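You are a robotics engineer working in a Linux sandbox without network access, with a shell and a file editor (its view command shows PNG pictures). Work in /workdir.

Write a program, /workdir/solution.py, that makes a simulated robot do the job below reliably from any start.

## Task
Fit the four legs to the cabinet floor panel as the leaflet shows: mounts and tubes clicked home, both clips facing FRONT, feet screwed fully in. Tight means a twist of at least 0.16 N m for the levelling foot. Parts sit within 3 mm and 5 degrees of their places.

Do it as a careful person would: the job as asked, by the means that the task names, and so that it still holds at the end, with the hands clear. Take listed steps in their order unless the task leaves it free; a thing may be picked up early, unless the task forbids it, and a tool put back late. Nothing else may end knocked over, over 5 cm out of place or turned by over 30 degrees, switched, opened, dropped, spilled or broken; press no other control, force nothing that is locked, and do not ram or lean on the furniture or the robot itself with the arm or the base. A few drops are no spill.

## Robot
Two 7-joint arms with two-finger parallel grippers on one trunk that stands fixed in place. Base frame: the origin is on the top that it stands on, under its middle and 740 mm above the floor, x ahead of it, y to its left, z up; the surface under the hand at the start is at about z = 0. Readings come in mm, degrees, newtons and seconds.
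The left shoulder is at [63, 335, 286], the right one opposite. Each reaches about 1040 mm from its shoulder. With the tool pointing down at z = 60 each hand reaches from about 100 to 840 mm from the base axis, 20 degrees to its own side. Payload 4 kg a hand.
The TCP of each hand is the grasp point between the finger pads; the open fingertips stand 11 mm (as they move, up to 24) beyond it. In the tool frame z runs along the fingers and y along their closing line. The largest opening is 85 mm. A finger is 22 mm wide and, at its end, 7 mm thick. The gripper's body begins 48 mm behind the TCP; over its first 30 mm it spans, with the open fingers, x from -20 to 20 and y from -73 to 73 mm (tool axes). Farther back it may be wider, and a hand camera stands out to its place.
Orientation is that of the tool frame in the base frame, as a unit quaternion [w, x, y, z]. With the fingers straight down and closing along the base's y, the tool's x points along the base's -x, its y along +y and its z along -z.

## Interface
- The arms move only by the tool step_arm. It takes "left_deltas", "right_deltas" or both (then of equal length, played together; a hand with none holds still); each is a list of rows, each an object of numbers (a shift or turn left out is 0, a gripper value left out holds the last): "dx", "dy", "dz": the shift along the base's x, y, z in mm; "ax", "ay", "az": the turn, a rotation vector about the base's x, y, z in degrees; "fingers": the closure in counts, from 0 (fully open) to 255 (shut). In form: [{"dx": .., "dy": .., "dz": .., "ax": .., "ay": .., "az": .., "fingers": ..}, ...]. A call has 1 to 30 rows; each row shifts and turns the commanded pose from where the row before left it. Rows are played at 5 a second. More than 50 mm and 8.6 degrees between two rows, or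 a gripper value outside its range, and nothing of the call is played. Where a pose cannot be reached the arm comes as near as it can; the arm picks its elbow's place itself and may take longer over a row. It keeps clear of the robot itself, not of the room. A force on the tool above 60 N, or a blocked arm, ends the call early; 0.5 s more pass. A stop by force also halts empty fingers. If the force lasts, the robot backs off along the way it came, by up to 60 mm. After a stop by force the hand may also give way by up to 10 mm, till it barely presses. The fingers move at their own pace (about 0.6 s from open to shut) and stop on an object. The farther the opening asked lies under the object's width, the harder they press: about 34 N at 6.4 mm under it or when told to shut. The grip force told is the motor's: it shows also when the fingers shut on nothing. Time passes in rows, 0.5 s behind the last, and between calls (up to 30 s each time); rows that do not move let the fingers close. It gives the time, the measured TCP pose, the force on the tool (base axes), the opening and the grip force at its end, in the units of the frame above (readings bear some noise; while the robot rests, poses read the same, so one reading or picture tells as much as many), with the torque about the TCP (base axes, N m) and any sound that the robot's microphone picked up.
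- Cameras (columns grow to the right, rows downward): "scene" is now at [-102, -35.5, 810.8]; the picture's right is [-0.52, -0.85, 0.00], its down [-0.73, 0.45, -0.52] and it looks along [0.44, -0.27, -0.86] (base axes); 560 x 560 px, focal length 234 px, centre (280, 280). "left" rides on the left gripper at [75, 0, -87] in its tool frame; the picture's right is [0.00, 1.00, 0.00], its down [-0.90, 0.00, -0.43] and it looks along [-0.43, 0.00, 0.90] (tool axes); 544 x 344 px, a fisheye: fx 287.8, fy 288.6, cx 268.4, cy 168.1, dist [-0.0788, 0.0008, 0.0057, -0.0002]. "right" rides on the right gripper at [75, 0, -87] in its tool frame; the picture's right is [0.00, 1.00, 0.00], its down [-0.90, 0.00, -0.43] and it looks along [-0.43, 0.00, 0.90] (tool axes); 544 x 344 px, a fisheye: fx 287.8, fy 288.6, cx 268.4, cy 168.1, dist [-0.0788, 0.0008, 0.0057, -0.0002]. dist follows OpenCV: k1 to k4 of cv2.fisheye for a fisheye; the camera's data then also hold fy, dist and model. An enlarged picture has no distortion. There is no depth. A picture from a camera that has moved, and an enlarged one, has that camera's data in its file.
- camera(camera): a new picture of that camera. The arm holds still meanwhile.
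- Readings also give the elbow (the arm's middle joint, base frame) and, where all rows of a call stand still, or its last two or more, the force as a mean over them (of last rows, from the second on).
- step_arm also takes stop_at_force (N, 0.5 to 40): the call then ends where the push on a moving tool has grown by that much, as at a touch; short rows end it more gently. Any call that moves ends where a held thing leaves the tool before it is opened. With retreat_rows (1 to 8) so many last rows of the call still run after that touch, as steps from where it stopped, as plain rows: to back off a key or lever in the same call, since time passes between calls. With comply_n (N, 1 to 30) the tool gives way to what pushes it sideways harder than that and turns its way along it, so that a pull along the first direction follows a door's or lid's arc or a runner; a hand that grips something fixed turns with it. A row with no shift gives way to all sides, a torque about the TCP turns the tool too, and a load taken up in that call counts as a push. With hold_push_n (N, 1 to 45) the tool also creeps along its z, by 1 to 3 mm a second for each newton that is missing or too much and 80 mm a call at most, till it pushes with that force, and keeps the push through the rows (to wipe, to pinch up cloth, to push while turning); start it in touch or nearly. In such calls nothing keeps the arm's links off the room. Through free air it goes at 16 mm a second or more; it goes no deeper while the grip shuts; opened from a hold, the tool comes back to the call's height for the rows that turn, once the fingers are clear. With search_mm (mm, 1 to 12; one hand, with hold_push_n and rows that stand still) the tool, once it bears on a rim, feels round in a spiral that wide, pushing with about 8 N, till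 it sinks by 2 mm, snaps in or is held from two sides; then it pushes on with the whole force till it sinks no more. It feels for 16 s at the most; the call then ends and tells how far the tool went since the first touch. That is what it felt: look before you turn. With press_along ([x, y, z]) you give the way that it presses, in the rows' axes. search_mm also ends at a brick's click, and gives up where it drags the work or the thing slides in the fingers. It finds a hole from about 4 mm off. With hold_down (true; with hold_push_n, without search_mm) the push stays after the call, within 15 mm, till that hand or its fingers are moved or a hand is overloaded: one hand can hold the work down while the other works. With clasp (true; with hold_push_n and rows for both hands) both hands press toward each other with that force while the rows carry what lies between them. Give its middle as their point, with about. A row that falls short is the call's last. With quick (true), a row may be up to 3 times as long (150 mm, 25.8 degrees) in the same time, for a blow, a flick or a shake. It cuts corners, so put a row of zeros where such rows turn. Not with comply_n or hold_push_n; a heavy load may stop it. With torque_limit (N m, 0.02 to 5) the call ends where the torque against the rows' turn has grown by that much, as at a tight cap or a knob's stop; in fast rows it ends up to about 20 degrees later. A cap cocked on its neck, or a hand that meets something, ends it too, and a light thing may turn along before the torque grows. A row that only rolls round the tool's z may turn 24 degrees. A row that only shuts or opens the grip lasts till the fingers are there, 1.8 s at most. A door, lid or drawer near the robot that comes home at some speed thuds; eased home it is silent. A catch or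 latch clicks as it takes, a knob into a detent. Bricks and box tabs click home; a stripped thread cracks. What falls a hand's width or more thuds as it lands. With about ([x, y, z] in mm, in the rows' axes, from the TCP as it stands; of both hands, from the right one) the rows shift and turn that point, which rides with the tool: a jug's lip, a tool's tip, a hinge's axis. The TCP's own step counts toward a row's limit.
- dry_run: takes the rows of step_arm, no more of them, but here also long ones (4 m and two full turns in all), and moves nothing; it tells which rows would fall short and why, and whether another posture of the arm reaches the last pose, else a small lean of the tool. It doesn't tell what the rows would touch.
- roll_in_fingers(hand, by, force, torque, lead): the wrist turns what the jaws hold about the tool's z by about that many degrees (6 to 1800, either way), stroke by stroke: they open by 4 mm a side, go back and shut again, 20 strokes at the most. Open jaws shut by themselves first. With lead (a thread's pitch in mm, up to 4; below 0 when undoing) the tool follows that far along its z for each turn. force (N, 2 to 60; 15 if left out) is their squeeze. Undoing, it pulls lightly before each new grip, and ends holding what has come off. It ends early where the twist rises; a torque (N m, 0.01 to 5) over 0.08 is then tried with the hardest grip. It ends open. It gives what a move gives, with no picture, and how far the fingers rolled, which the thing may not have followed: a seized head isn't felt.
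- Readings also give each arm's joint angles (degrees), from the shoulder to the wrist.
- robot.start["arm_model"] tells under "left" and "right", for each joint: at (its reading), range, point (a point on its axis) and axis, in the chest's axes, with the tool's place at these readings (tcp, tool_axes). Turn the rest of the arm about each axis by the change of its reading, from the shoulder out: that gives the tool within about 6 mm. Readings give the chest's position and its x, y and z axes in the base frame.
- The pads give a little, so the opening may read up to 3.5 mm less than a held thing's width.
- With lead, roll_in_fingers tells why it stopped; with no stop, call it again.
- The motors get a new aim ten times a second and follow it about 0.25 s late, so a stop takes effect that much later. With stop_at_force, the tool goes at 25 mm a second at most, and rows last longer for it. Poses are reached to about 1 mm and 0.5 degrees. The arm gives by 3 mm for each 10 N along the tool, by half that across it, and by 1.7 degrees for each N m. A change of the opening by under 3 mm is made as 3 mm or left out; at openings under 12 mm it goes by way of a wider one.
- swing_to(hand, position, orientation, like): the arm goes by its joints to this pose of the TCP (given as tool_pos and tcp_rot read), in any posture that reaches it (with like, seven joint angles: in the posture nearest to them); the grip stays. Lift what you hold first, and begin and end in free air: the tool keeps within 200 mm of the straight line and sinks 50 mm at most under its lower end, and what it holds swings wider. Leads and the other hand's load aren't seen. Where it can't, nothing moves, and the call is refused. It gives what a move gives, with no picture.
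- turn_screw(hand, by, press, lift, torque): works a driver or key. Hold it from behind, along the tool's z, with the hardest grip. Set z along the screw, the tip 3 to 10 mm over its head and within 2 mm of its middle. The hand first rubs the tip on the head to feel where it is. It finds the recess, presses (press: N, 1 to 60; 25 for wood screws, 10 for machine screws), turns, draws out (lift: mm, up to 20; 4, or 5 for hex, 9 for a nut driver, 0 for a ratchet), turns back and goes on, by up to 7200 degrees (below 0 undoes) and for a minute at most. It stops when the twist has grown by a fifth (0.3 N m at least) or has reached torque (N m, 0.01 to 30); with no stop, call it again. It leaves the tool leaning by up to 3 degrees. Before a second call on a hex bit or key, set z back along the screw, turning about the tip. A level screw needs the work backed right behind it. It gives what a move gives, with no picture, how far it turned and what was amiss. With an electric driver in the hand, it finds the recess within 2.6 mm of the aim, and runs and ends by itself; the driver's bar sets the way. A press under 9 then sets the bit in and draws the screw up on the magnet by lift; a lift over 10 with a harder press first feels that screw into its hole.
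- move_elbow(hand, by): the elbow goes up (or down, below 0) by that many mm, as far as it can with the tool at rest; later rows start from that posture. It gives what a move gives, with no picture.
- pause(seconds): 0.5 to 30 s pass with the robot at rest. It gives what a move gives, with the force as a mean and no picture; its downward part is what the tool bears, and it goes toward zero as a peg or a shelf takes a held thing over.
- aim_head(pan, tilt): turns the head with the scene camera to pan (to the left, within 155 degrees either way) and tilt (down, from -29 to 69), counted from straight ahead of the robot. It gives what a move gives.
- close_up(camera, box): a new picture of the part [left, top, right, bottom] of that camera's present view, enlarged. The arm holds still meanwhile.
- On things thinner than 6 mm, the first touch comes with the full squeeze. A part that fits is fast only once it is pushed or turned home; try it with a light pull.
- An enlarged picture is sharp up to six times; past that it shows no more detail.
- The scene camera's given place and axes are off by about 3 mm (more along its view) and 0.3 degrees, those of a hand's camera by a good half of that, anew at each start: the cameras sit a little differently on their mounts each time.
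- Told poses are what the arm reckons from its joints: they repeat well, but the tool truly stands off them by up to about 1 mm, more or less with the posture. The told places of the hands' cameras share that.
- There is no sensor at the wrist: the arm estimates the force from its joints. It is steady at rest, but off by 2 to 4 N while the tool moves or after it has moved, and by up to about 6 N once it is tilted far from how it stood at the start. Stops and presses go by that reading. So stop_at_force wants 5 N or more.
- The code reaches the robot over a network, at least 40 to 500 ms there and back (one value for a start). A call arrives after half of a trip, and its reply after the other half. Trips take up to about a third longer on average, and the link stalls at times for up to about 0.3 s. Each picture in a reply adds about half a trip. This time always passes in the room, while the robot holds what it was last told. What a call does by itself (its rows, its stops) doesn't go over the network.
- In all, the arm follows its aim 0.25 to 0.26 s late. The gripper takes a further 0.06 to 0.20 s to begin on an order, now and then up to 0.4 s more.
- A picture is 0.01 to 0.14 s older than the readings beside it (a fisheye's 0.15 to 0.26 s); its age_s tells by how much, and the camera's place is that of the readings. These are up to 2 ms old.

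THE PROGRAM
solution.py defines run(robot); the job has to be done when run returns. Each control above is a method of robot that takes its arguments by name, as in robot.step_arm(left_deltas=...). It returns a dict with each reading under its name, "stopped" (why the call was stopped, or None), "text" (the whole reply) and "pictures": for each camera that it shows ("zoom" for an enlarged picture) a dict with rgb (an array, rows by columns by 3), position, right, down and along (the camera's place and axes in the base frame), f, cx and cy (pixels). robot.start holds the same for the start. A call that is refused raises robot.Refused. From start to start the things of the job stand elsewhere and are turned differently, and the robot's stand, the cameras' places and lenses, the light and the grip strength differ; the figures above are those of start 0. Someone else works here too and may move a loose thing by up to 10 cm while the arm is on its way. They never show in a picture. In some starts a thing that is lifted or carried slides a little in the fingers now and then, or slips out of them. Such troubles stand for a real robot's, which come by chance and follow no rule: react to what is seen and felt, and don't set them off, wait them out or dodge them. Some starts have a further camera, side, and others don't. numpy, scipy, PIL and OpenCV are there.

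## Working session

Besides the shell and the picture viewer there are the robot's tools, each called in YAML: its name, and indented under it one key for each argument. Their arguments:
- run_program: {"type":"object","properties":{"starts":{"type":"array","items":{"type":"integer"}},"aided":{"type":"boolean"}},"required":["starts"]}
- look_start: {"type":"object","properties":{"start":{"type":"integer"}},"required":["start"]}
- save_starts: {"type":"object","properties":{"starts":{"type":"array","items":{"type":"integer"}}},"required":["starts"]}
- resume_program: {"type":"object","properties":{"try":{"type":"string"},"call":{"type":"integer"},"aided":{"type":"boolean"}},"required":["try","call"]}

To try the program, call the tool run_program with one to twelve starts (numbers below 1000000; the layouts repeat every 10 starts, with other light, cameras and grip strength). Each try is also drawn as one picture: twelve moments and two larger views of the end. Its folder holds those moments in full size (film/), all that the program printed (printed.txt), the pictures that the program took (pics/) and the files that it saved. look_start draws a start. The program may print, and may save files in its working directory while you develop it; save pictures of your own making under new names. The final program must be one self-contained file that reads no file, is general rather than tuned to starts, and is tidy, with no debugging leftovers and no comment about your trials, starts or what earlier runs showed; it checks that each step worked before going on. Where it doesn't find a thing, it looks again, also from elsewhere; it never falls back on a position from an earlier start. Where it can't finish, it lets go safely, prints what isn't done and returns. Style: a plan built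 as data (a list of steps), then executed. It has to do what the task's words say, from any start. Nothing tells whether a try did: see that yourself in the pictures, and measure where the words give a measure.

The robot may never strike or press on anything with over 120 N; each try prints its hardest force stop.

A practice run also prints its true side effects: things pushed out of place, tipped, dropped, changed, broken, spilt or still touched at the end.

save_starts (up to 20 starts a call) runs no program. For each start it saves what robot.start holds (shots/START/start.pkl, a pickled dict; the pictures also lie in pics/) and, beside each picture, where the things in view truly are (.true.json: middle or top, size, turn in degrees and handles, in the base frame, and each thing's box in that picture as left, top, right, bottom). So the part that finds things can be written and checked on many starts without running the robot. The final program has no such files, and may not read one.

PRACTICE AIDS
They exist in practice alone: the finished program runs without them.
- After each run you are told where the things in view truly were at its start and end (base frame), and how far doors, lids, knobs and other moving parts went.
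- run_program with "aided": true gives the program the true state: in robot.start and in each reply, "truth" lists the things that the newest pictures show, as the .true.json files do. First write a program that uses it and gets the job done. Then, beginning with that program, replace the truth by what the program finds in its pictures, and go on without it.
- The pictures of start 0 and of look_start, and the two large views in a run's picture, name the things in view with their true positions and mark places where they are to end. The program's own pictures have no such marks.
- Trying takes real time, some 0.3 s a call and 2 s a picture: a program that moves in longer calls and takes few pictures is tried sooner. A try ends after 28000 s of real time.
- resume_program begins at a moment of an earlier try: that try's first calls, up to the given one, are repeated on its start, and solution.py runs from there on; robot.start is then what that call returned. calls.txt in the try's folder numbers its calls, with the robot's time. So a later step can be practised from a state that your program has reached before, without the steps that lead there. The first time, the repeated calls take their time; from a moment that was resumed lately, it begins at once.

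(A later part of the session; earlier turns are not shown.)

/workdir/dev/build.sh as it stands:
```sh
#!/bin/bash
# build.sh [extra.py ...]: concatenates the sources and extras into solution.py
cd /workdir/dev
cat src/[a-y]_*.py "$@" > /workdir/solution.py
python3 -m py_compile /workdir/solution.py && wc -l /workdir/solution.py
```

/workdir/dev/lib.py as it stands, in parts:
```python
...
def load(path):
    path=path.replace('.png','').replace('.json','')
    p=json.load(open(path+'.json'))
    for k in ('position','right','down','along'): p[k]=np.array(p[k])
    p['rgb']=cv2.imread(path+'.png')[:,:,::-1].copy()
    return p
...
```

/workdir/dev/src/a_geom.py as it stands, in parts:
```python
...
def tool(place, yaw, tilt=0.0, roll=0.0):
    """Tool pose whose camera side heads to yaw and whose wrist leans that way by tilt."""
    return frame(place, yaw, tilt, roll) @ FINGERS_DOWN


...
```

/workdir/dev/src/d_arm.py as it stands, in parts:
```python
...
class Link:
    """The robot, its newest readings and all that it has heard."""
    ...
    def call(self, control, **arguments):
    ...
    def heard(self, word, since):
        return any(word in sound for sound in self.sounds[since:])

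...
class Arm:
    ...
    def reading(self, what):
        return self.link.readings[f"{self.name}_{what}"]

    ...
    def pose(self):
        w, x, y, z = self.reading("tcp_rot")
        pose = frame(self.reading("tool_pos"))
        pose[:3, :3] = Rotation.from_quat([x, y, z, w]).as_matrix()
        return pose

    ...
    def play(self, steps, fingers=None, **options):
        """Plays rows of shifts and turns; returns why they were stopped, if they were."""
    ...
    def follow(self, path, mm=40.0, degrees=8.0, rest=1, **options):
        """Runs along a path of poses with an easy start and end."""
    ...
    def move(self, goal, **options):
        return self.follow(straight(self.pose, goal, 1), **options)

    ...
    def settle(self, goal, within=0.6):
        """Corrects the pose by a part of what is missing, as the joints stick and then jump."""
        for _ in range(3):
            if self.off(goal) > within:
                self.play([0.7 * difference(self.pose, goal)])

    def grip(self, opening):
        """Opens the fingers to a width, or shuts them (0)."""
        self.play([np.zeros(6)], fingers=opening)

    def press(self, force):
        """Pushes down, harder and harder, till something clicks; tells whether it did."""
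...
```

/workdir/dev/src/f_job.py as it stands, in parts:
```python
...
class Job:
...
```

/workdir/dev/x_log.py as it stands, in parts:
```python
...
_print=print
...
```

run_program:
  starts: [10,11,12,13,14,15,16,17,18,19]
  aided: true

```text
start 10: the program ran to its end; ended at 842 s after 426 calls; force stops 0; side effects: none; picture: runs/016_start10/film.png
truly, at the start (base frame, mm): toe kick clip middle [449.0, -88.0, 14.0], turned -73.0 degrees; toe kick clip middle [540.0, -42.0, 14.0], turned -130.0 degrees; leg mount middle [299.0, -49.0, 28.0], turned 25.0 degrees; leg tube middle [439.0, -572.0, 55.0], turned -91.0 degrees; levelling foot middle [570.0, -625.0, 22.0], turned -86.0 degrees; leg mount middle [266.0, 24.0, 28.0], turned 25.0 degrees; leg tube middle [359.0, -570.0, 55.0], turned -91.0 degrees; levelling foot middle [20.0, -577.0, 22.0], turned 55.0 degrees; leg mount middle [195.0, -96.0, 28.0], turned 25.0 degrees; leg tube middle [279.0, -568.0, 55.0], turned -91.0 degrees; levelling foot middle [278.0, -648.0, 30.0], turned -91.0 degrees; leg mount middle [162.0, -24.0, 28.0], turned 25.0 degrees; leg tube middle [199.0, -567.0, 55.0], turned -91.0 degrees; levelling foot middle [108.0, -489.0, 22.0], turned -23.0 degrees; drilled block middle [318.0, -609.0, 15.0], turned -91.0 degrees; drilled board middle [231.0, -36.0, 10.0], turned -65.0 degrees
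truly, at the end (base frame, mm): toe kick clip middle [241.0, -425.0, 62.0], turned -88.0 degrees; toe kick clip middle [241.0, -234.0, 62.0], turned -89.0 degrees; leg mount middle [406.0, -234.0, 29.0], turned -89.0 degrees; leg tube middle [406.0, -424.0, 73.0], turned -92.0 degrees; levelling foot middle [406.0, -424.0, 119.0], turned -62.0 degrees; leg mount middle [406.0, -424.0, 28.0], turned -91.0 degrees; leg tube middle [245.0, -424.0, 73.0], turned 0.0 degrees; levelling foot middle [246.0, -234.0, 120.0], turned -23.0 degrees; leg mount middle [245.0, -424.0, 28.0], turned -90.0 degrees; leg tube middle [406.0, -234.0, 74.0], turned 1.0 degrees; levelling foot middle [406.0, -234.0, 121.0], turned 110.0 degrees; leg mount middle [246.0, -234.0, 28.0], turned 90.0 degrees; leg tube middle [246.0, -234.0, 73.0], turned 0.0 degrees; levelling foot middle [245.0, -424.0, 120.0], turned 163.0 degrees; leaflet middle [603.0, 553.0, 133.0], turned -90.0 degrees; drilled block middle [318.0, -609.0, 15.0], turned -91.0 degrees
click the back right tube home: the tube did not go in
slide the front right clip on: the clip did not go in
All four legs are fitted.
sim 842 real 568 calls 426 ssssssssp

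start 11: the program ran to its end; ended at 841 s after 418 calls; force stops 0; side effects: none; picture: runs/016_start11/film.png
truly, at the start (base frame, mm): toe kick clip middle [443.0, 50.0, 14.0], turned -88.0 degrees; toe kick clip middle [567.0, 95.0, 14.0], turned -99.0 degrees; leg mount middle [338.0, 97.0, 28.0], turned 32.0 degrees; leg tube middle [479.0, -389.0, 55.0], turned -85.0 degrees; levelling foot middle [568.0, -456.0, 22.0], turned 107.0 degrees; leg mount middle [296.0, 165.0, 28.0], turned 32.0 degrees; leg tube middle [399.0, -397.0, 55.0], turned -85.0 degrees; levelling foot middle [407.0, -476.0, 30.0], turned -85.0 degrees; leg mount middle [241.0, 37.0, 28.0], turned 32.0 degrees; leg tube middle [320.0, -404.0, 55.0], turned -85.0 degrees; levelling foot middle [327.0, -484.0, 30.0], turned -85.0 degrees; leg mount middle [199.0, 106.0, 28.0], turned 32.0 degrees; leg tube middle [240.0, -412.0, 55.0], turned -85.0 degrees; levelling foot middle [124.0, -470.0, 22.0], turned 44.0 degrees; leaflet middle [654.0, -180.0, 133.0], turned -90.0 degrees; drilled block middle [363.0, -440.0, 15.0], turned -85.0 degrees
truly, at the end (base frame, mm): toe kick clip middle [290.0, -84.0, 63.0], turned -88.0 degrees; toe kick clip middle [290.0, -274.0, 62.0], turned -94.0 degrees; leg mount middle [294.0, -274.0, 28.0], turned -90.0 degrees; leg tube middle [294.0, -84.0, 74.0], turned 0.0 degrees; levelling foot middle [454.0, -84.0, 120.0], turned -127.0 degrees; leg mount middle [454.0, -274.0, 29.0], turned -90.0 degrees; leg tube middle [454.0, -84.0, 73.0], turned -91.0 degrees; levelling foot middle [294.0, -84.0, 121.0], turned 76.0 degrees; leg mount middle [454.0, -84.0, 28.0], turned -91.0 degrees; leg tube middle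 [454.0, -274.0, 74.0], turned -90.0 degrees; levelling foot middle [454.0, -274.0, 121.0], turned 91.0 degrees; leg mount middle [294.0, -84.0, 29.0], turned -90.0 degrees; leg tube middle [294.0, -274.0, 73.0], turned 0.0 degrees; levelling foot middle [294.0, -274.0, 120.0], turned -111.0 degrees; beaded slat middle [245.0, 388.0, 15.0], turned -89.0 degrees; beaded slat middle [315.0, 386.0, 15.0], turned -91.0 degrees
click the front left tube home: the tube did not go in
All four legs are fitted.
sim 841 real 572 calls 418 sssssssspp

start 12: the program ran to its end; ended at 835 s after 452 calls; force stops 0; side effects: none; picture: runs/016_start12/film.png
truly, at the start (base frame, mm): toe kick clip middle [474.0, 140.0, 14.0], turned -79.0 degrees; toe kick clip middle [538.0, 237.0, 14.0], turned -77.0 degrees; leg mount middle [376.0, 174.0, 28.0], turned -2.0 degrees; leg tube middle [456.0, -325.0, 55.0], turned -96.0 degrees; levelling foot middle [589.0, -361.0, 22.0], turned 108.0 degrees; leg mount middle [379.0, 253.0, 28.0], turned -2.0 degrees; leg tube middle [377.0, -316.0, 55.0], turned -96.0 degrees; levelling foot middle [368.0, -396.0, 30.0], turned -96.0 degrees; leg mount middle [262.0, 178.0, 28.0], turned -2.0 degrees; leg tube middle [297.0, -308.0, 55.0], turned -96.0 degrees; levelling foot middle [289.0, -388.0, 30.0], turned -96.0 degrees; leg mount middle [265.0, 258.0, 28.0], turned -2.0 degrees; leg tube middle [218.0, -300.0, 55.0], turned -96.0 degrees; levelling foot middle [209.0, -379.0, 30.0], turned -96.0 degrees; cabinet floor panel middle [370.0, -80.0, 10.0], turned -90.0 degrees; leaflet middle [642.0, -34.0, 133.0], turned -91.0 degrees
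truly, at the end (base frame, mm): toe kick clip middle [290.0, 16.0, 62.0], turned -88.0 degrees; toe kick clip middle [290.0, -174.0, 62.0], turned -88.0 degrees; leg mount middle [455.0, -174.0, 28.0], turned -90.0 degrees; leg tube middle [455.0, -174.0, 73.0], turned -90.0 degrees; levelling foot middle [295.0, 16.0, 123.0], turned 172.0 degrees; leg mount middle [295.0, -174.0, 28.0], turned 90.0 degrees; leg tube middle [455.0, 16.0, 74.0], turned -92.0 degrees; levelling foot middle [455.0, 16.0, 120.0], turned -39.0 degrees; leg mount middle [295.0, 16.0, 28.0], turned -90.0 degrees; leg tube middle [295.0, 16.0, 73.0], turned -90.0 degrees; levelling foot middle [295.0, -174.0, 119.0], turned 1.0 degrees; leg mount middle [455.0, 16.0, 29.0], turned -90.0 degrees; leg tube middle [295.0, -174.0, 73.0], turned -90.0 degrees; levelling foot middle [455.0, -174.0, 120.0], turned 72.0 degrees; beaded slat middle [245.0, 488.0, 15.0], turned -89.0 degrees; beaded slat middle [315.0, 486.0, 15.0], turned -91.0 degrees
click the back left tube home: the tube did not go in
click the back right tube home: the tube did not go in
click the front right tube home: the tube did not go in
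slide the front left clip on: the clip did not go in
slide the front right clip on: the clip did not go in
All four legs are fitted.
sim 835 real 571 calls 452 ssssssssp

start 13: the program ran to its end; ended at 858 s after 419 calls; force stops 0; side effects: none; picture: runs/016_start13/film.png
truly, at the start (base frame, mm): toe kick clip middle [368.0, 25.0, 14.0], turned -92.0 degrees; toe kick clip middle [479.0, 79.0, 14.0], turned -83.0 degrees; leg mount middle [260.0, 24.0, 28.0], turned 14.0 degrees; leg tube middle [439.0, -442.0, 55.0], turned -88.0 degrees; levelling foot middle [118.0, -430.0, 22.0], turned 83.0 degrees; leg mount middle [240.0, 102.0, 28.0], turned 14.0 degrees; leg tube middle [359.0, -445.0, 55.0], turned -88.0 degrees; levelling foot middle [571.0, -541.0, 22.0], turned 175.0 degrees; leg mount middle [149.0, -4.0, 28.0], turned 14.0 degrees; leg tube middle [279.0, -448.0, 55.0], turned -88.0 degrees; levelling foot middle [99.0, -525.0, 22.0], turned 123.0 degrees; leg mount middle [129.0, 73.0, 28.0], turned 14.0 degrees; leg tube middle [199.0, -450.0, 55.0], turned -88.0 degrees; levelling foot middle [425.0, -565.0, 22.0], turned -26.0 degrees; leaflet middle [604.0, -230.0, 133.0], turned -90.0 degrees; drilled block middle [320.0, -486.0, 15.0], turned -88.0 degrees
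truly, at the end (base frame, mm): toe kick clip middle [241.0, -325.0, 62.0], turned -88.0 degrees; toe kick clip middle [240.0, -135.0, 62.0], turned -89.0 degrees; leg mount middle [246.0, -325.0, 28.0], turned -89.0 degrees; leg tube middle [405.0, -134.0, 74.0], turned -89.0 degrees; levelling foot middle [246.0, -325.0, 131.0], turned 114.0 degrees; leg mount middle [405.0, -134.0, 29.0], turned -89.0 degrees; leg tube middle [406.0, -324.0, 74.0], turned -92.0 degrees; levelling foot middle [406.0, -324.0, 120.0], turned -150.0 degrees; leg mount middle [245.0, -135.0, 28.0], turned -91.0 degrees; leg tube middle [245.0, -135.0, 73.0], turned -2.0 degrees; levelling foot middle [245.0, -135.0, 119.0], turned -110.0 degrees; leg mount middle [406.0, -324.0, 29.0], turned -90.0 degrees; leg tube middle [246.0, -325.0, 73.0], turned 1.0 degrees; levelling foot middle [405.0, -134.0, 121.0], turned -178.0 degrees; cabinet floor panel middle [320.0, -230.0, 10.0], turned -90.0 degrees; drilled board middle [195.0, 49.0, 10.0], turned -76.0 degrees
set the front right foot in: the foot was not where it had been seen
screw the front right foot tight: the left camera could not be calibrated
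Not done: screw the front right foot tight; take t
sim 858 real 588 calls 419 sssssssspp

start 14: the program ran to its end; ended at 960 s after 446 calls; force stops 0; side effects: none; picture: runs/016_start14/film.png
truly, at the start (base frame, mm): toe kick clip middle [382.0, -143.0, 14.0], turned -96.0 degrees; toe kick clip middle [482.0, -86.0, 14.0], turned -99.0 degrees; leg mount middle [288.0, -129.0, 28.0], turned 4.0 degrees; leg tube middle [409.0, -622.0, 55.0], turned -93.0 degrees; levelling foot middle [404.0, -702.0, 30.0], turned -93.0 degrees; leg mount middle [282.0, -49.0, 28.0], turned 4.0 degrees; leg tube middle [329.0, -617.0, 55.0], turned -93.0 degrees; levelling foot middle [-1.0, -607.0, 22.0], turned 75.0 degrees; leg mount middle [174.0, -137.0, 28.0], turned 4.0 degrees; leg tube middle [249.0, -613.0, 55.0], turned -93.0 degrees; levelling foot middle [91.0, -638.0, 22.0], turned -178.0 degrees; leg mount middle [168.0, -57.0, 28.0], turned 4.0 degrees; leg tube middle [169.0, -608.0, 55.0], turned -93.0 degrees; levelling foot middle [18.0, -439.0, 22.0], turned -1.0 degrees; cup hinge middle [431.0, 138.0, 42.0], turned -93.0 degrees; drilled block middle [287.0, -655.0, 15.0], turned -93.0 degrees
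truly, at the end (base frame, mm): toe kick clip middle [190.0, -285.0, 62.0], turned -89.0 degrees; toe kick clip middle [190.0, -475.0, 62.0], turned -89.0 degrees; leg mount middle [196.0, -475.0, 28.0], turned -90.0 degrees; leg tube middle [356.0, -474.0, 74.0], turned -92.0 degrees; levelling foot middle [356.0, -474.0, 120.0], turned -58.0 degrees; leg mount middle [356.0, -474.0, 29.0], turned -90.0 degrees; leg tube middle [354.0, -284.0, 73.0], turned -1.0 degrees; levelling foot middle [196.0, -475.0, 120.0], turned -104.0 degrees; leg mount middle [194.0, -285.0, 28.0], turned 89.0 degrees; leg tube middle [196.0, -475.0, 73.0], turned -1.0 degrees; levelling foot middle [354.0, -284.0, 119.0], turned -73.0 degrees; leg mount middle [354.0, -284.0, 28.0], turned -89.0 degrees; leg tube middle [194.0, -285.0, 73.0], turned 90.0 degrees; levelling foot middle [194.0, -285.0, 119.0], turned -133.0 degrees; leaflet middle [554.0, 503.0, 133.0], turned -90.0 degrees; drilled block middle [287.0, -655.0, 15.0], turned -93.0 degrees
click the back left tube home: the tube did not go in
All four legs are fitted.
sim 959 real 663 calls 446 sssssssspppsps

start 15: the program ran to its end; ended at 544 s after 303 calls; force stops 0; side effects: cl foot is still touched; picture: runs/016_start15/film.png
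truly, at the start (base frame, mm): toe kick clip middle [456.0, 72.0, 14.0], turned -113.0 degrees; toe kick clip middle [383.0, 143.0, 14.0], turned -86.0 degrees; leg mount middle [229.0, 88.0, 28.0], turned 1.0 degrees; leg tube middle [453.0, -359.0, 55.0], turned -91.0 degrees; levelling foot middle [575.0, -415.0, 22.0], turned 121.0 degrees; leg mount middle [228.0, 168.0, 28.0], turned 1.0 degrees; leg tube middle [373.0, -358.0, 55.0], turned -91.0 degrees; levelling foot middle [373.0, -480.0, 22.0], turned -106.0 degrees; leg mount middle [115.0, 87.0, 28.0], turned 1.0 degrees; leg tube middle [293.0, -356.0, 55.0], turned -91.0 degrees; levelling foot middle [138.0, -186.0, 22.0], turned 87.0 degrees; leg mount middle [114.0, 167.0, 28.0], turned 1.0 degrees; leg tube middle [213.0, -355.0, 55.0], turned -91.0 degrees; levelling foot middle [74.0, -455.0, 22.0], turned 129.0 degrees; cabinet floor panel middle [320.0, -130.0, 10.0], turned -90.0 degrees; leaflet middle [604.0, -130.0, 133.0], turned -90.0 degrees
truly, at the end (base frame, mm): toe kick clip middle [241.0, -225.0, 62.0], turned -88.0 degrees; toe kick clip middle [240.0, -35.0, 62.0], turned -88.0 degrees; leg mount middle [246.0, -225.0, 28.0], turned 90.0 degrees; leg tube middle [406.0, -35.0, 73.0], turned -90.0 degrees; levelling foot middle [393.0, -22.0, 177.0], turned 162.0 degrees; leg mount middle [246.0, -35.0, 28.0], turned -90.0 degrees; leg tube middle [246.0, -35.0, 73.0], turned 0.0 degrees; levelling foot middle [373.0, -480.0, 22.0], turned -106.0 degrees; leg mount middle [406.0, -35.0, 28.0], turned -90.0 degrees; leg tube middle [406.0, -225.0, 73.0], turned -90.0 degrees; levelling foot middle [138.0, -186.0, 22.0], turned 87.0 degrees; leg mount middle [406.0, -225.0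, 28.0], turned -90.0 degrees; leg tube middle [246.0, -225.0, 73.0], turned -90.0 degrees; levelling foot middle [74.0, -455.0, 22.0], turned 129.0 degrees; cabinet floor panel middle [321.0, -130.0, 10.0], turned -90.0 degrees; leaflet middle [604.0, -130.0, 133.0], turned -90.0 degrees
click the back right mount home: the mount slipped out of the fingers
slide the front right clip on: the clip did not go in
set the back left foot in: the right hand fell short of its goal
Not done: set the back left foot in; screw the bac
sim 544 real 373 calls 303 ssssssss

start 16: the program ran to its end; ended at 933 s after 423 calls; force stops 0; side effects: none; picture: runs/016_start16/film.png
truly, at the start (base frame, mm): toe kick clip middle [469.0, 60.0, 14.0], turned -80.0 degrees; toe kick clip middle [498.0, 155.0, 14.0], turned -118.0 degrees; leg mount middle [357.0, 103.0, 28.0], turned 19.0 degrees; leg tube middle [495.0, -390.0, 55.0], turned -88.0 degrees; levelling foot middle [548.0, -471.0, 22.0], turned 100.0 degrees; leg mount middle [331.0, 178.0, 28.0], turned 19.0 degrees; leg tube middle [415.0, -393.0, 55.0], turned -88.0 degrees; levelling foot middle [418.0, -473.0, 30.0], turned -88.0 degrees; leg mount middle [249.0, 65.0, 28.0], turned 19.0 degrees; leg tube middle [335.0, -396.0, 55.0], turned -88.0 degrees; levelling foot middle [338.0, -476.0, 30.0], turned -88.0 degrees; leg mount middle [223.0, 141.0, 28.0], turned 19.0 degrees; leg tube middle [255.0, -399.0, 55.0], turned -88.0 degrees; levelling foot middle [77.0, -453.0, 22.0], turned 134.0 degrees; leaflet middle [650.0, -187.0, 133.0], turned -90.0 degrees; drilled block middle [377.0, -435.0, 15.0], turned -88.0 degrees
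truly, at the end (base frame, mm): toe kick clip middle [291.0, -85.0, 62.0], turned -88.0 degrees; toe kick clip middle [290.0, -275.0, 62.0], turned -89.0 degrees; leg mount middle [295.0, -274.0, 28.0], turned 89.0 degrees; leg tube middle [455.0, -274.0, 73.0], turned -90.0 degrees; levelling foot middle [455.0, -274.0, 120.0], turned -114.0 degrees; leg mount middle [296.0, -84.0, 28.0], turned -90.0 degrees; leg tube middle [455.0, -84.0, 73.0], turned -90.0 degrees; levelling foot middle [455.0, -84.0, 119.0], turned 35.0 degrees; leg mount middle [455.0, -84.0, 28.0], turned -90.0 degrees; leg tube middle [296.0, -84.0, 73.0], turned 0.0 degrees; levelling foot middle [296.0, -84.0, 120.0], turned 106.0 degrees; leg mount middle [455.0, -274.0, 28.0], turned -90.0 degrees; leg tube middle [295.0, -274.0, 73.0], turned -3.0 degrees; levelling foot middle [295.0, -274.0, 119.0], turned -116.0 degrees; beaded slat middle [245.0, 388.0, 15.0], turned -89.0 degrees; beaded slat middle [315.0, 386.0, 15.0], turned -91.0 degrees
set the back right foot in: the foot slipped out of the fingers
All four legs are fitted.
sim 932 real 602 calls 423 ssssssssps

start 17: the program ran to its end; ended at 781 s after 401 calls; force stops 0; side effects: none; picture: runs/016_start17/film.png
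truly, at the start (base frame, mm): toe kick clip middle [452.0, -99.0, 14.0], turned -72.0 degrees; toe kick clip middle [459.0, -4.0, 14.0], turned -116.0 degrees; leg mount middle [345.0, -85.0, 28.0], turned 2.0 degrees; leg tube middle [449.0, -555.0, 55.0], turned -93.0 degrees; levelling foot middle [557.0, -594.0, 22.0], turned -124.0 degrees; leg mount middle [342.0, -5.0, 28.0], turned 2.0 degrees; leg tube middle [369.0, -551.0, 55.0], turned -93.0 degrees; levelling foot middle [58.0, -569.0, 22.0], turned -65.0 degrees; leg mount middle [231.0, -90.0, 28.0], turned 2.0 degrees; leg tube middle [289.0, -547.0, 55.0], turned -93.0 degrees; levelling foot middle [119.0, -655.0, 22.0], turned -158.0 degrees; leg mount middle [228.0, -10.0, 28.0], turned 2.0 degrees; leg tube middle [210.0, -543.0, 55.0], turned -93.0 degrees; levelling foot middle [80.0, -463.0, 22.0], turned 180.0 degrees; drilled board middle [286.0, -47.0, 10.0], turned -88.0 degrees; drilled block middle [327.0, -589.0, 15.0], turned -93.0 degrees
truly, at the end (base frame, mm): toe kick clip middle [241.0, -235.0, 62.0], turned -89.0 degrees; toe kick clip middle [242.0, -426.0, 62.0], turned -88.0 degrees; leg mount middle [247.0, -425.0, 28.0], turned -90.0 degrees; leg tube middle [407.0, -235.0, 74.0], turned -92.0 degrees; levelling foot middle [407.0, -425.0, 120.0], turned -99.0 degrees; leg mount middle [407.0, -425.0, 29.0], turned -90.0 degrees; leg tube middle [247.0, -425.0, 73.0], turned 0.0 degrees; levelling foot middle [247.0, -235.0, 120.0], turned 172.0 degrees; leg mount middle [247.0, -235.0, 28.0], turned 89.0 degrees; leg tube middle [407.0, -425.0, 74.0], turned -92.0 degrees; levelling foot middle [407.0, -235.0, 119.0], turned -59.0 degrees; leg mount middle [407.0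, -235.0, 29.0], turned -91.0 degrees; leg tube middle [247.0, -235.0, 73.0], turned 0.0 degrees; levelling foot middle [247.0, -425.0, 120.0], turned -21.0 degrees; leaflet middle [603.0, 553.0, 133.0], turned -90.0 degrees; drilled block middle [327.0, -589.0, 15.0], turned -93.0 degrees
All four legs are fitted.
sim 780 real 533 calls 401 ssssssssp

start 18: the program ran to its end; ended at 932 s after 432 calls; force stops 0; side effects: none; picture: runs/016_start18/film.png
truly, at the start (base frame, mm): toe kick clip middle [433.0, 50.0, 14.0], turned -97.0 degrees; toe kick clip middle [592.0, 126.0, 14.0], turned -73.0 degrees; leg mount middle [312.0, 76.0, 28.0], turned 4.0 degrees; leg tube middle [490.0, -402.0, 55.0], turned -90.0 degrees; levelling foot middle [580.0, -506.0, 22.0], turned 127.0 degrees; leg mount middle [306.0, 155.0, 28.0], turned 4.0 degrees; leg tube middle [410.0, -401.0, 55.0], turned -90.0 degrees; levelling foot middle [410.0, -481.0, 30.0], turned -90.0 degrees; leg mount middle [198.0, 67.0, 28.0], turned 4.0 degrees; leg tube middle [330.0, -401.0, 55.0], turned -90.0 degrees; levelling foot middle [330.0, -481.0, 30.0], turned -90.0 degrees; leg mount middle [192.0, 147.0, 28.0], turned 4.0 degrees; leg tube middle [250.0, -401.0, 55.0], turned -90.0 degrees; levelling foot middle [169.0, -418.0, 22.0], turned -164.0 degrees; drilled block middle [370.0, -441.0, 15.0], turned -90.0 degrees; leaflet middle [654.0, -180.0, 133.0], turned -90.0 degrees
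truly, at the end (base frame, mm): toe kick clip middle [291.0, -274.0, 62.0], turned -89.0 degrees; toe kick clip middle [291.0, -85.0, 62.0], turned -88.0 degrees; leg mount middle [296.0, -274.0, 28.0], turned 90.0 degrees; leg tube middle [456.0, -274.0, 74.0], turned -89.0 degrees; levelling foot middle [295.0, -84.0, 119.0], turned -158.0 degrees; leg mount middle [456.0, -84.0, 29.0], turned -91.0 degrees; leg tube middle [456.0, -84.0, 74.0], turned -92.0 degrees; levelling foot middle [456.0, -84.0, 120.0], turned -18.0 degrees; leg mount middle [295.0, -84.0, 28.0], turned -90.0 degrees; leg tube middle [295.0, -84.0, 73.0], turned -2.0 degrees; levelling foot middle [456.0, -274.0, 120.0], turned -14.0 degrees; leg mount middle [456.0, -274.0, 29.0], turned -89.0 degrees; leg tube middle [296.0, -274.0, 73.0], turned -91.0 degrees; levelling foot middle [296.0, -274.0, 119.0], turned -141.0 degrees; beaded slat middle [245.0, 388.0, 15.0], turned -89.0 degrees; beaded slat middle [315.0, 386.0, 15.0], turned -91.0 degrees
slide the front left clip on: the clip slipped out of the fingers
All four legs are fitted.
sim 932 real 654 calls 432 sssssssstppps

start 19: the program ran to its end; ended at 153 s after 75 calls; force stops 0; side effects: none; picture: runs/016_start19/film.png
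truly, at the start (base frame, mm): toe kick clip middle [398.0, -269.0, 14.0], turned -96.0 degrees; toe kick clip middle [464.0, -186.0, 14.0], turned -77.0 degrees; leg mount middle [238.0, -237.0, 28.0], turned -6.0 degrees; leg tube middle [390.0, -702.0, 55.0], turned -90.0 degrees; levelling foot middle [495.0, -775.0, 22.0], turned -43.0 degrees; leg mount middle [246.0, -157.0, 28.0], turned -6.0 degrees; leg tube middle [310.0, -702.0, 55.0], turned -90.0 degrees; levelling foot middle [71.0, -468.0, 22.0], turned -124.0 degrees; leg mount middle [125.0, -225.0, 28.0], turned -6.0 degrees; leg tube middle [230.0, -702.0, 55.0], turned -90.0 degrees; levelling foot middle [-3.0, -640.0, 22.0], turned -100.0 degrees; leg mount middle [133.0, -146.0, 28.0], turned -6.0 degrees; leg tube middle [150.0, -702.0, 55.0], turned -90.0 degrees; levelling foot middle [31.0, -772.0, 22.0], turned 102.0 degrees; battery pack middle [830.0, 20.0, 297.0], turned -130.0 degrees; bench driver middle [837.0, -170.0, 299.0], turned 0.0 degrees
truly, at the end (base frame, mm): toe kick clip middle [398.0, -269.0, 14.0], turned -96.0 degrees; toe kick clip middle [464.0, -186.0, 14.0], turned -77.0 degrees; leg mount middle [355.0, -385.0, 28.0], turned -90.0 degrees; leg tube middle [390.0, -702.0, 55.0], turned -90.0 degrees; levelling foot middle [495.0, -775.0, 22.0], turned -43.0 degrees; leg mount middle [355.0, -575.0, 28.0], turned -90.0 degrees; leg tube middle [310.0, -702.0, 55.0], turned -90.0 degrees; levelling foot middle [71.0, -468.0, 22.0], turned -124.0 degrees; leg mount middle [125.0, -225.0, 28.0], turned -6.0 degrees; leg tube middle [230.0, -702.0, 55.0], turned -90.0 degrees; levelling foot middle [-3.0, -640.0, 22.0], turned -100.0 degrees; leg mount middle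 [133.0, -146.0, 28.0], turned -6.0 degrees; leg tube middle [150.0, -702.0, 55.0], turned -90.0 degrees; levelling foot middle [31.0, -772.0, 22.0], turned 102.0 degrees; leaflet middle [548.0, -466.0, 133.0], turned -90.0 degrees; cabinet floor panel middle [270.0, -480.0, 10.0], turned -90.0 degrees
click the front left mount home: step_arm was refused: row 1 steps farther than a row can; nothing moved
Not done: click the front left mount home; click t
sim 152 real 118 calls 70 ss
```

```bash
cd /workdir/dev; cat > sq.sh <<'E'
#!/bin/bash
sed "s/ \+/ /g; s/\[ /[/g; s/'//g; s/ step//; s/, press_along: \[0, 0, -1\]//; s/stopped in row \([0-9]*\)[^:]*: the force on the tool changed.*pose now l[a-z]*/STOP\1/; s/stopped in row \([0-9]*\)[^:]*: the torque grew[^(]*  */TSTOP\1 /; s/stop_at_force/saf/; s/sight_load/L/; s/ contact//; s/score/s/; s/^.*016_start//; s/log.txt.//" | cut -c1-${1:-170}
E
chmod +x sq.sh; grep -h 'heard: pop' ../runs/016_start*/log.txt | sed 's/tube([^ ]*//; s/clip([^ ]*//;s/foot([^ ]*//' | ./sq.sh 150; for s in 10 11 12 13 14 15 16 17 18; do echo -n "$s: "; grep -o '^ *[0-9.]* *#[0-9]*\|ount([0-9,-]*' ../runs/016_start$s/log.txt >/dev/null; grep strokes ../runs/016_start$s/log.txt | cut -c16- | tr -d "\n '" ; echo; done
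```

```text
 496.6 #276 r 15 {torque_limit: 0.35} [405.4 -235.2 158.5 -109.7 0.2 -0.1] F [-1. 0. 4.6] T [-0.08, -0.07, 0.14] w 51.2 heard: pop ount(405,-235,29)-9
 615.3 #319 r 15 {torque_limit: 0.35} [456.2 -274.3 152.2 -116.7 0.2 0.1] F [-0.8 1.2 1.8] T [0.1, -0.33, 0.06] w 51.5 heard: pop ount(455,-274,30)-91
 706.9 #361 r 15 {torque_limit: 0.35} [294.5 -82.9 152.7 -78.6 -0.2 -0.1] F [-1.2 1. 3.2] T [-0.19, 0.11, 0.19] w 51.5 heard: pop ount(295,-84,29)-90/
 515.7 #308 r 15 {torque_limit: 0.35} [456.5 16.8 151.8 -83.8 0.2 0. ] F [-0.1 -0.2 0.5] T [0.05, 0.41, -0.23] w 51.9 heard: pop ount(456,16,30)-90/1
 466.5 #246 r 15 {torque_limit: 0.35} [404.9 -133.8 154.4 -95.6 0.2 -0.3] F [0.2 1. 1.9] T [-0.06, 0.29, 0.06] w 51.7 heard: pop ount(405,-134,29)-91/
 560.2 #286 r 15 {torque_limit: 0.35} [405.6 -323.6 155.1 -123.9 0.4 -0.2] F [-0.5 -1.1 2.2] T [0.13, 0.12, 0.09] w 51.3 heard: pop ount(406,-324,29)-
 661.5 #325 r 15 {torque_limit: 0.35} [356.1 -474.3 155.6 -150.7 0.2 0.2] F [-0.6 2.2 2.3] T [-0.24, -0.3, -0.04] w 51.5 heard: pop ount(356,-474,29)-
 805.2 #384 l 11 {torque_limit: 0.35} [194.7 -284.6 153. -114.2 -0.4 0.2] F [3.5 -2.8 1.4] T [0.41, 0.71, 0.1] w 51.5 heard: pop ount(195,-285,28)90/0
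 911.1 #428 r 15 {torque_limit: 0.35} [196.1 -475.4 154.4 -172.2 0.3 0.3] F [0.2 0.9 0.9] T [-0.2, -0.13, 0.05] w 51.2 heard: pop ount(196,-476,28)-90
 925.3 #432 r 15 {torque_limit: 0.35} [195.7 -475.4 151.5 -172.1 -0.3 -0. ] F [-2.7 -0.2 1.5] T [0.04, -0.31, 0.0] w 51.2 heard: pop ount(196,-475,28)
 508.2 #256 r 15 {torque_limit: 0.35} [454.6 -84.1 154.1 -92.9 0.1 0.1] F [-0.4 0.4 0.8] T [-0.41, -0.31, 0.18] w 51.6 heard: pop ount(455,-84,28)-90/
 559.0 #300 r 15 {torque_limit: 0.35} [405.8 -424.6 152.8 -140.7 0.3 -0. ] F [0.9 0.8 3.1] T [0.07, 0.31, -0.07] w 51.6 heard: pop ount(406,-425,29)-9
 530.7 #276 r 15 {torque_limit: 0.35} [456.1 -84.8 158.1 -93.2 -0.1 0.1] F [-0.2 0. 2.4] T [-0.3, 0.01, 0.2] w 51.7 heard: pop ount(456,-85,29)-91/0 
 675.2 #333 r 11 {torque_limit: 0.35} [455.9 -273.9 150.7 -46.6 0.5 -0.1] F [0.5 0.8 3. ] T [-0.1, 0.17, 0.05] w 51.2 heard: pop ount(456,-274,29)-91/
 845.6 #403 l 3 {saf: 8} [295.6 -268.6 159.8 -89.6 -22.1 -0.2] F [1. -1.3 3.8] T [0.15, 0.24, 0.02] w 51.2 heard: pop ount(296,-274,28)90/0 
10: (right,0.0,-110.0,140.0)(right,0.0,-141.0,109.0)(right,0.0,-98.0,152.0)(right,0.0,-152.0,98.0)
11: (right,0.0,-93.0,157.0)(right,0.0,-117.0,133.0)(right,0.0,-79.0,171.0)(right,0.0,-112.0,138.0)
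12: (right,0.0,-84.0,166.0)(left,0.0,-177.0,73.0)(right,0.0,-70.0,180.0)(right,0.0,-92.0,158.0)
13: (right,0.0,-96.0,154.0)(right,0.0,-124.0,126.0)(right,0.0,-79.0,171.0)(left,0.0,-200.0,50.0)(left,0.0,-200.0,50.0)(left,0.0,-200.0,50.0)(left,0.0,-200.0,50.0)(left,0.0,-200.0,50.0)
14: (right,0.0,-116.0,134.0)(right,0.0,-151.0,99.0)(left,0.0,-124.0,46.0)(right,0.0,-172.0,78.0)
15: 
16: (right,0.0,-93.0,157.0)(right,0.0,-117.0,133.0)(right,0.0,-79.0,171.0)(right,0.0,-112.0,138.0)
17: (right,0.0,-110.0,140.0)(right,0.0,-141.0,109.0)(right,0.0,-98.0,152.0)(right,0.0,-152.0,98.0)
18: (right,0.0,-93.0,157.0)(right,0.0,-117.0,133.0)(right,0.0,-79.0,171.0)(left,0.0,-194.0,56.0)
```

```bash
cd /workdir/dev; grep -h '=====' ../runs/016_start10/log.txt | sed -n '12,14p'; grep -A3 '===== screw the back left' ../runs/016_start10/log.txt | ./sq.sh 150
cat > x_e1.py <<'E'
def _run(robot):
    job=Job(robot) if False else None
def run(robot):
    st=robot.start
    st.setdefault('pictures',{})
    link=Link(robot)
    for n in('right','left'): link.call('camera',camera=n) if False else None
    pics={}
    for n in ('right','left'): pics[n]=robot.camera(camera=n)['pictures'][n]
    robot.start['pictures']=pics
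    if 'arm_model' not in robot.start: robot.start['arm_model']=MODEL
    job=Job(robot); a=job.arm
    c=np.array([405.6,-235.0,0])
    def at(z,yaw=20,dx=0,dy=0): return tool(c+[dx,dy,z],yaw)
    def st(): return '%s F%s%s'%(np.round(a.pose[:3,3]-c,1),np.array(a.reading('ft_force')),''.join(s[7] for s in job.link.sounds))
    def tr(): return [tuple(t['centre']) for t in job.link.readings['truth'] if t['name'].endswith('ount') and abs(t['centre'][1]+235)<9 and t['centre'][0]>350]
    a.move(at(200,140)); a.move(at(159.5,140),mm=10); a.settle(at(159.5,140)); a.grip(0)
    a.follow(np.array([at(159.5-k*4/36,140-10*k) for k in range(13)]),degrees=8); a.grip(68); a.settle(at(158.2))
    def relatch():
        a.grip(68); a.move(at(200)); a.grip(0); a.move(at(176),mm=10); job.link.sounds.clear(); r=a.press(42); _print('relatch',r,st(),tr()); a.move(at(200)); a.grip(68); a.move(at(158.2),mm=10); a.settle(at(158.2)); job.link.sounds.clear()
    for pre,step in ((0,(0,0,1.0)),(0,(0.6,0,0)),(4,(0.6,0,0)),(0,(0,0.6,0)),(4,(0,-0.6,0))):
        a.grip(0)
        if pre: a.play([(0,0,-pre,0,0,0)])
        _print('--',pre,step,st())
        out=[]
        for k in range(9):
            a.play([step+(0,0,0)]); out.append(st())
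            if job.link.heard('pop',0): break
        _print(k+1,out[len(out)//2-1],out[-2:],tr())
        relatch()
E
python3 - <<'E'
import pickle
s=pickle.load(open('/workdir/shots/0/start.pkl','rb'))
open('/workdir/dev/x_model.py','w').write('MODEL=%r\n'%s['arm_model'])
E
wc -c x_model.py; ./build.sh x_log.py x_model.py x_e1.py
```

```text
 400.5 ===== slide the front right clip on call 226
 434.9 ===== slide the front right clip on call 244
 452.1 ===== set the back left foot in call 253
 483.8 ===== screw the back left foot tight call 270
 483.8 strokes (right, 0.0, -110.0, 140.0) 
 485.9 #271 r 7 [405.2 -235.4 199.5 140.2 -0.1 0.1] F [-0.1 0.8 0.7] T [-0.1, -0.06, 0.25] w 68.8 ount(405,-235,28)-90/0 tube(405,-235,73)0/0 foot(405
 485.9 sight [404.6 -235.1 108.1 0.3 0.2 0.1] d [-0.1 0.1 0.1 0.1 0.2 -0. ] s 0.94 n 147
1460 x_model.py
1495 /workdir/solution.py
```

resume_program:
  try: "runs/016_start10"
  call: 271
  aided: true

```text
start 10: the program ran to its end; ended at 655 s after 132 calls; force stops 0; side effects: none; picture: runs/017_start10/film.png
truly, at the start (base frame, mm): toe kick clip middle [449.0, -88.0, 14.0], turned -73.0 degrees; toe kick clip middle [540.0, -42.0, 14.0], turned -130.0 degrees; leg mount middle [299.0, -49.0, 28.0], turned 25.0 degrees; leg tube middle [439.0, -572.0, 55.0], turned -91.0 degrees; levelling foot middle [570.0, -625.0, 22.0], turned -86.0 degrees; leg mount middle [266.0, 24.0, 28.0], turned 25.0 degrees; leg tube middle [359.0, -570.0, 55.0], turned -91.0 degrees; levelling foot middle [20.0, -577.0, 22.0], turned 55.0 degrees; leg mount middle [195.0, -96.0, 28.0], turned 25.0 degrees; leg tube middle [279.0, -568.0, 55.0], turned -91.0 degrees; levelling foot middle [278.0, -648.0,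 30.0], turned -91.0 degrees; leg mount middle [162.0, -24.0, 28.0], turned 25.0 degrees; leg tube middle [199.0, -567.0, 55.0], turned -91.0 degrees; levelling foot middle [108.0, -489.0, 22.0], turned -23.0 degrees; drilled block middle [318.0, -609.0, 15.0], turned -91.0 degrees; drilled board middle [231.0, -36.0, 10.0], turned -65.0 degrees
truly, at the end (base frame, mm): toe kick clip middle [242.0, -424.0, 62.0], turned -88.0 degrees; toe kick clip middle [242.0, -235.0, 62.0], turned -88.0 degrees; leg mount middle [407.0, -234.0, 28.0], turned -90.0 degrees; leg tube middle [406.0, -424.0, 73.0], turned -90.0 degrees; levelling foot middle [570.0, -625.0, 22.0], turned -86.0 degrees; leg mount middle [406.0, -424.0, 28.0], turned -90.0 degrees; leg tube middle [246.0, -424.0, 73.0], turned 0.0 degrees; levelling foot middle [20.0, -577.0, 22.0], turned 55.0 degrees; leg mount middle [246.0, -424.0, 28.0], turned -90.0 degrees; leg tube middle [407.0, -234.0, 73.0], turned 1.0 degrees; levelling foot middle [407.0, -234.0, 129.0], turned -136.0 degrees; leg mount middle [247.0, -234.0, 28.0], turned 90.0 degrees; leg tube middle [247.0, -234.0, 73.0], turned 0.0 degrees; levelling foot middle [108.0, -489.0, 22.0], turned -23.0 degrees; cabinet floor panel middle [322.0, -329.0, 10.0], turned -90.0 degrees; leaflet middle [598.0, -336.0, 133.0], turned -89.0 degrees
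-- 0 (0, 0, 1.0) [ -0.1   0.  158.6] F[ 0.2  0.4 -0.7]
8 [ -0.8  -0.2 161. ] F[-1.5 -0.6 -9.4] ['[ -0.8  -0.2 163.5] F[ -1.8  -0.8 -10. ]', '[ -0.7   0.  165.6] F[ 1.   0.7 -1.7]p'] [(405.0, -235.0, 35.0)]
relatch False [  1.    0.3 174.7] F[-0.9 -1.4  2.5] [(407.0, -234.0, 28.0)]
-- 0 (0.6, 0, 0) [ -0.5   0.1 158.4] F[-1.5 -0.1  0. ]
9 [  1.5  -0.3 158.5] F[-2.3  0.2  3.2] ['[  3.9   0.3 159.8] F[-3.8  1.1  4.8]', '[  3.6   0.2 159.8] F[-3.4  1.3  4.7]'] [(407.0, -234.0, 29.0)]
relatch False [  0.7   0.5 174.7] F[ 0.8 -0.8  2.8] [(407.0, -234.0, 28.0)]
-- 4 (0.6, 0, 0) [  0.2   0.4 158.4] F[-2.2 -1.3  9.3]
9 [  1.8   0.4 158.6] F[-3.5  0.  12.5] ['[  4.5   0.8 159.5] F[-3.  -0.4 11. ]', '[  5.2   0.8 159.1] F[-4.  -0.7 11.1]'] [(407.0, -234.0, 29.0)]
relatch False [  0.1   0.2 174.9] F[ 1.1 -0.2  1.7] [(407.0, -234.0, 28.0)]
-- 0 (0, 0.6, 0) [  0.5   0.3 158.8] F[-0.7 -0.4  1.8]
9 [  0.3   1.  158.8] F[ 0.2 -2.2  2.5] ['[  0.8   3.1 160.4] F[ 0.9 -3.9  4.2]', '[  0.8   3.4 160.4] F[ 0.9 -4.4  3.8]'] [(407.0, -234.0, 30.0)]
relatch False [  0.5  -0.4 174.8] F[0.  2.5 2.3] [(407.0, -234.0, 28.0)]
-- 4 (0, -0.6, 0) [ -0.3   0.3 158.1] F[-2.3 -0.4  8.7]
9 [ -0.2  -0.1 158.2] F[-2.7  2.4  8. ] ['[  0.2  -1.4 158.5] F[-2.3  4.3  8.8]', '[  0.2  -1.8 158.6] F[-2.6  5.1  8.9]'] [(407.0, -235.0, 28.0)]
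relatch False [  0.6   0.  174.7] F[-0.2  0.1  1.3] [(407.0, -234.0, 28.0)]
```

```bash
cd /workdir/dev; cat > x_res.py <<'E'
def _resume(robot):
    pics={}
    for n in ('right','left'): pics[n]=robot.camera(camera=n)['pictures'][n]
    robot.start['pictures']=pics
    if 'arm_model' not in robot.start: robot.start['arm_model']=MODEL
    return Job(robot)
E
cat > x_e1.py <<'E'
def run(robot):
    job=_resume(robot); a=job.arm
    c=np.array([405.4,-234.6,0])
    def at(z,yaw=20,dx=0,dy=0): return tool(c+[dx,dy,z],yaw)
    def snd():
        s=''.join(s[7] for s in job.link.sounds); job.link.sounds.clear(); return s
    def tr(w='ount'): return [int(t['centre'][2]) for t in job.link.readings['truth'] if t['name'].endswith(w) and abs(t['centre'][1]+235)<9 and t['centre'][0]>350][0]
    def stroke(y0,y1,z0,pre,pace,**k):
        a.settle(at(z0,y0)); a.grip(0)
        if pre: a.play([(0,0,-pre,0,0,0)])
        z=a.pose[2,3] if pre else z0
        st=a.follow(np.array([at(z+(y-y0)/90,y) for y in np.linspace(y0,y1,40)]),degrees=pace,**k)
        f=a.reading('ft_force')[2]
        if pre: a.play([(0,0,pre,0,0,0)])
        a.grip(68); return '%d%s%s(%.0f)'%(tr(),snd(),'!' if st else '',f)
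    a.move(at(200,140)); a.move(at(159.5,140),mm=10)
    _print(stroke(140,-110,159.5,0,8)); a.follow(np.array([at(156.7,y) for y in np.linspace(-110,140,40)]),degrees=20)
    def relatch():
        a.move(at(200,140)); a.grip(0); a.move(at(178,140),mm=10); r=a.press(42); _print(' relatch',snd(),tr(),tr('foot')); a.move(at(200,140)); a.grip(68); a.move(at(156.7,140),mm=10)
    for pre,pace,k in ((0,20,{}),(4,20,{}),(0,8,{}),(4,8,{}),(0,20,dict(hold_push_n=10))):
        out=[]
        for _ in range(4):
            out.append(stroke(140,-110,156.7,pre,pace,**k)); out.append(stroke(-110,140,153.9,pre,pace,**k))
        _print(pre,pace,k,*out); relatch()
E
./build.sh x_log.py x_model.py x_res.py x_e1.py
```

```text
1495 /workdir/solution.py
```

resume_program:
  try: "runs/016_start10"
  call: 271
  aided: true

```text
start 10: the program ran to its end; ended at 1024 s after 265 calls; force stops 0; side effects: none; picture: runs/018_start10/film.png
truly, at the start (base frame, mm): toe kick clip middle [449.0, -88.0, 14.0], turned -73.0 degrees; toe kick clip middle [540.0, -42.0, 14.0], turned -130.0 degrees; leg mount middle [299.0, -49.0, 28.0], turned 25.0 degrees; leg tube middle [439.0, -572.0, 55.0], turned -91.0 degrees; levelling foot middle [570.0, -625.0, 22.0], turned -86.0 degrees; leg mount middle [266.0, 24.0, 28.0], turned 25.0 degrees; leg tube middle [359.0, -570.0, 55.0], turned -91.0 degrees; levelling foot middle [20.0, -577.0, 22.0], turned 55.0 degrees; leg mount middle [195.0, -96.0, 28.0], turned 25.0 degrees; leg tube middle [279.0, -568.0, 55.0], turned -91.0 degrees; levelling foot middle [278.0, -648.0, 30.0], turned -91.0 degrees; leg mount middle [162.0, -24.0, 28.0], turned 25.0 degrees; leg tube middle [199.0, -567.0, 55.0],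 turned -91.0 degrees; levelling foot middle [108.0, -489.0, 22.0], turned -23.0 degrees; drilled block middle [318.0, -609.0, 15.0], turned -91.0 degrees; drilled board middle [231.0, -36.0, 10.0], turned -65.0 degrees
truly, at the end (base frame, mm): toe kick clip middle [242.0, -425.0, 62.0], turned -88.0 degrees; toe kick clip middle [241.0, -234.0, 62.0], turned -88.0 degrees; leg mount middle [407.0, -234.0, 28.0], turned -89.0 degrees; leg tube middle [407.0, -424.0, 73.0], turned -90.0 degrees; levelling foot middle [570.0, -625.0, 22.0], turned -86.0 degrees; leg mount middle [407.0, -424.0, 28.0], turned -90.0 degrees; leg tube middle [247.0, -424.0, 73.0], turned 0.0 degrees; levelling foot middle [20.0, -577.0, 22.0], turned 55.0 degrees; leg mount middle [247.0, -424.0, 28.0], turned -90.0 degrees; leg tube middle [407.0, -234.0, 73.0], turned 1.0 degrees; levelling foot middle [407.0, -234.0, 128.0], turned 93.0 degrees; leg mount middle [247.0, -234.0, 28.0], turned 90.0 degrees; leg tube middle [247.0, -234.0, 73.0], turned 0.0 degrees; levelling foot middle [108.0, -489.0, 22.0], turned -23.0 degrees; cabinet floor panel middle [322.0, -329.0, 10.0], turned -90.0 degrees; leaflet middle [598.0, -336.0, 133.0], turned -89.0 degrees
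28(0)
0 20 {} 28(2) 28(-1) 29p(3) 29(1) 29(2) 29(-2) 29(1) 29(-1)
 relatch  28 128
4 20 {} 28(13) 29(12) 29(9) 29(9) 29(12) 29(8) 29(9) 29(6)
 relatch  28 128
0 8 {} 28(2) 29(2) 29(2) 29(-0) 29(0) 29(0) 29(3) 29(-0)
 relatch  28 128
4 8 {} 28(11) 28(9) 28(10) 28(9) 28(9) 28(10) 28(11) 28(7)
 relatch  28 128
0 20 {'hold_push_n': 10} 28(9) 28(9) 28(10) 28(10) 28(7) 28(10) 28(11) 28(10)
 relatch  28 128
```

```bash
cd /workdir/dev; python3 - <<'E'
s=open('x_e1.py').read()
s=s[:s.index("    for pre,pace,k in")]+'''    def pull(tag):
        a.settle(at(156.7,140)); a.grip(0); o=[]
        for k in range(3):
            a.play([(0,0,1.3,0,0,0)]); o.append('%.1f/%.0fN/m%d t%d%s'%(a.pose[2,3]-156.7,a.reading('ft_force')[2],tr(),tr('tube'),snd()))
        a.move(at(156.7,140),mm=3); a.grip(68); _print(tag,*o,'->',tr(),snd())
    pull('fresh')
    for rep in range(2):
        out=[]
        for _ in range(5):
            out.append(stroke(140,-110,156.7,-rep*1.5,20)); out.append(stroke(-110,140,153.9,-rep*1.5,20))
            if 'p' in ''.join(out): break
        _print(*out); pull('after strokes'); relatch(); pull('after press')
'''
open('x_e1.py','w').write(s)
E
./build.sh x_log.py x_model.py x_res.py x_e1.py
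```

```text
1502 /workdir/solution.py
```

resume_program:
  try: "runs/016_start10"
  call: 271
  aided: true

```text
start 10: the program ran to its end; ended at 686 s after 129 calls; force stops 0; side effects: none; picture: runs/019_start10/film.png
truly, at the start (base frame, mm): toe kick clip middle [449.0, -88.0, 14.0], turned -73.0 degrees; toe kick clip middle [540.0, -42.0, 14.0], turned -130.0 degrees; leg mount middle [299.0, -49.0, 28.0], turned 25.0 degrees; leg tube middle [439.0, -572.0, 55.0], turned -91.0 degrees; levelling foot middle [570.0, -625.0, 22.0], turned -86.0 degrees; leg mount middle [266.0, 24.0, 28.0], turned 25.0 degrees; leg tube middle [359.0, -570.0, 55.0], turned -91.0 degrees; levelling foot middle [20.0, -577.0, 22.0], turned 55.0 degrees; leg mount middle [195.0, -96.0, 28.0], turned 25.0 degrees; leg tube middle [279.0, -568.0, 55.0], turned -91.0 degrees; levelling foot middle [278.0, -648.0, 30.0], turned -91.0 degrees; leg mount middle [162.0, -24.0, 28.0], turned 25.0 degrees; leg tube middle [199.0, -567.0, 55.0], turned -91.0 degrees; levelling foot middle [108.0, -489.0, 22.0], turned -23.0 degrees; drilled block middle [318.0, -609.0, 15.0], turned -91.0 degrees; drilled board middle [231.0, -36.0, 10.0], turned -65.0 degrees
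truly, at the end (base frame, mm): toe kick clip middle [241.0, -425.0, 62.0], turned -88.0 degrees; toe kick clip middle [240.0, -235.0, 62.0], turned -88.0 degrees; leg mount middle [406.0, -234.0, 29.0], turned -89.0 degrees; leg tube middle [406.0, -424.0, 73.0], turned -90.0 degrees; levelling foot middle [570.0, -625.0, 22.0], turned -86.0 degrees; leg mount middle [406.0, -424.0, 28.0], turned -90.0 degrees; leg tube middle [246.0, -424.0, 73.0], turned 0.0 degrees; levelling foot middle [20.0, -577.0, 22.0], turned 55.0 degrees; leg mount middle [246.0, -424.0, 28.0], turned -90.0 degrees; leg tube middle [406.0, -234.0, 74.0], turned 1.0 degrees; levelling foot middle [406.0, -234.0, 129.0], turned 96.0 degrees; leg mount middle [246.0, -234.0, 28.0], turned 90.0 degrees; leg tube middle [246.0, -234.0, 73.0], turned 0.0 degrees; levelling foot middle [108.0, -489.0, 22.0], turned -23.0 degrees; cabinet floor panel middle [321.0, -329.0, 10.0], turned -90.0 degrees; leaflet middle [598.0, -336.0, 133.0], turned -89.0 degrees
28(2)
fresh 0.1/-3N/m28 t73 0.1/-7N/m28 t73 1.2/-10N/m29 t74 -> 28 
29p(-1) 29(-0)
after strokes 0.4/-1N/m30 t75 2.6/-2N/m32 t77 3.1/-2N/m33 t78 -> 29 
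 relatch  28 128
after press 1.7/3N/m29 t74 2.4/-2N/m30 t75 4.4/-2N/m32 t77 -> 29 
29(-0) 29(-2) 29(-1) 29(-2) 29(0) 29(-1) 29(-1) 29(-1) 29(0) 29(-2)
after strokes 0.6/-2N/m30 t75 2.5/-2N/m32 t77 3.4/-2N/m33 t78 -> 29 
 relatch  28 128
after press 1.8/-0N/m29 t74 2.6/-2N/m30 t75 3.2/-3N/m31 t76 -> 29
```

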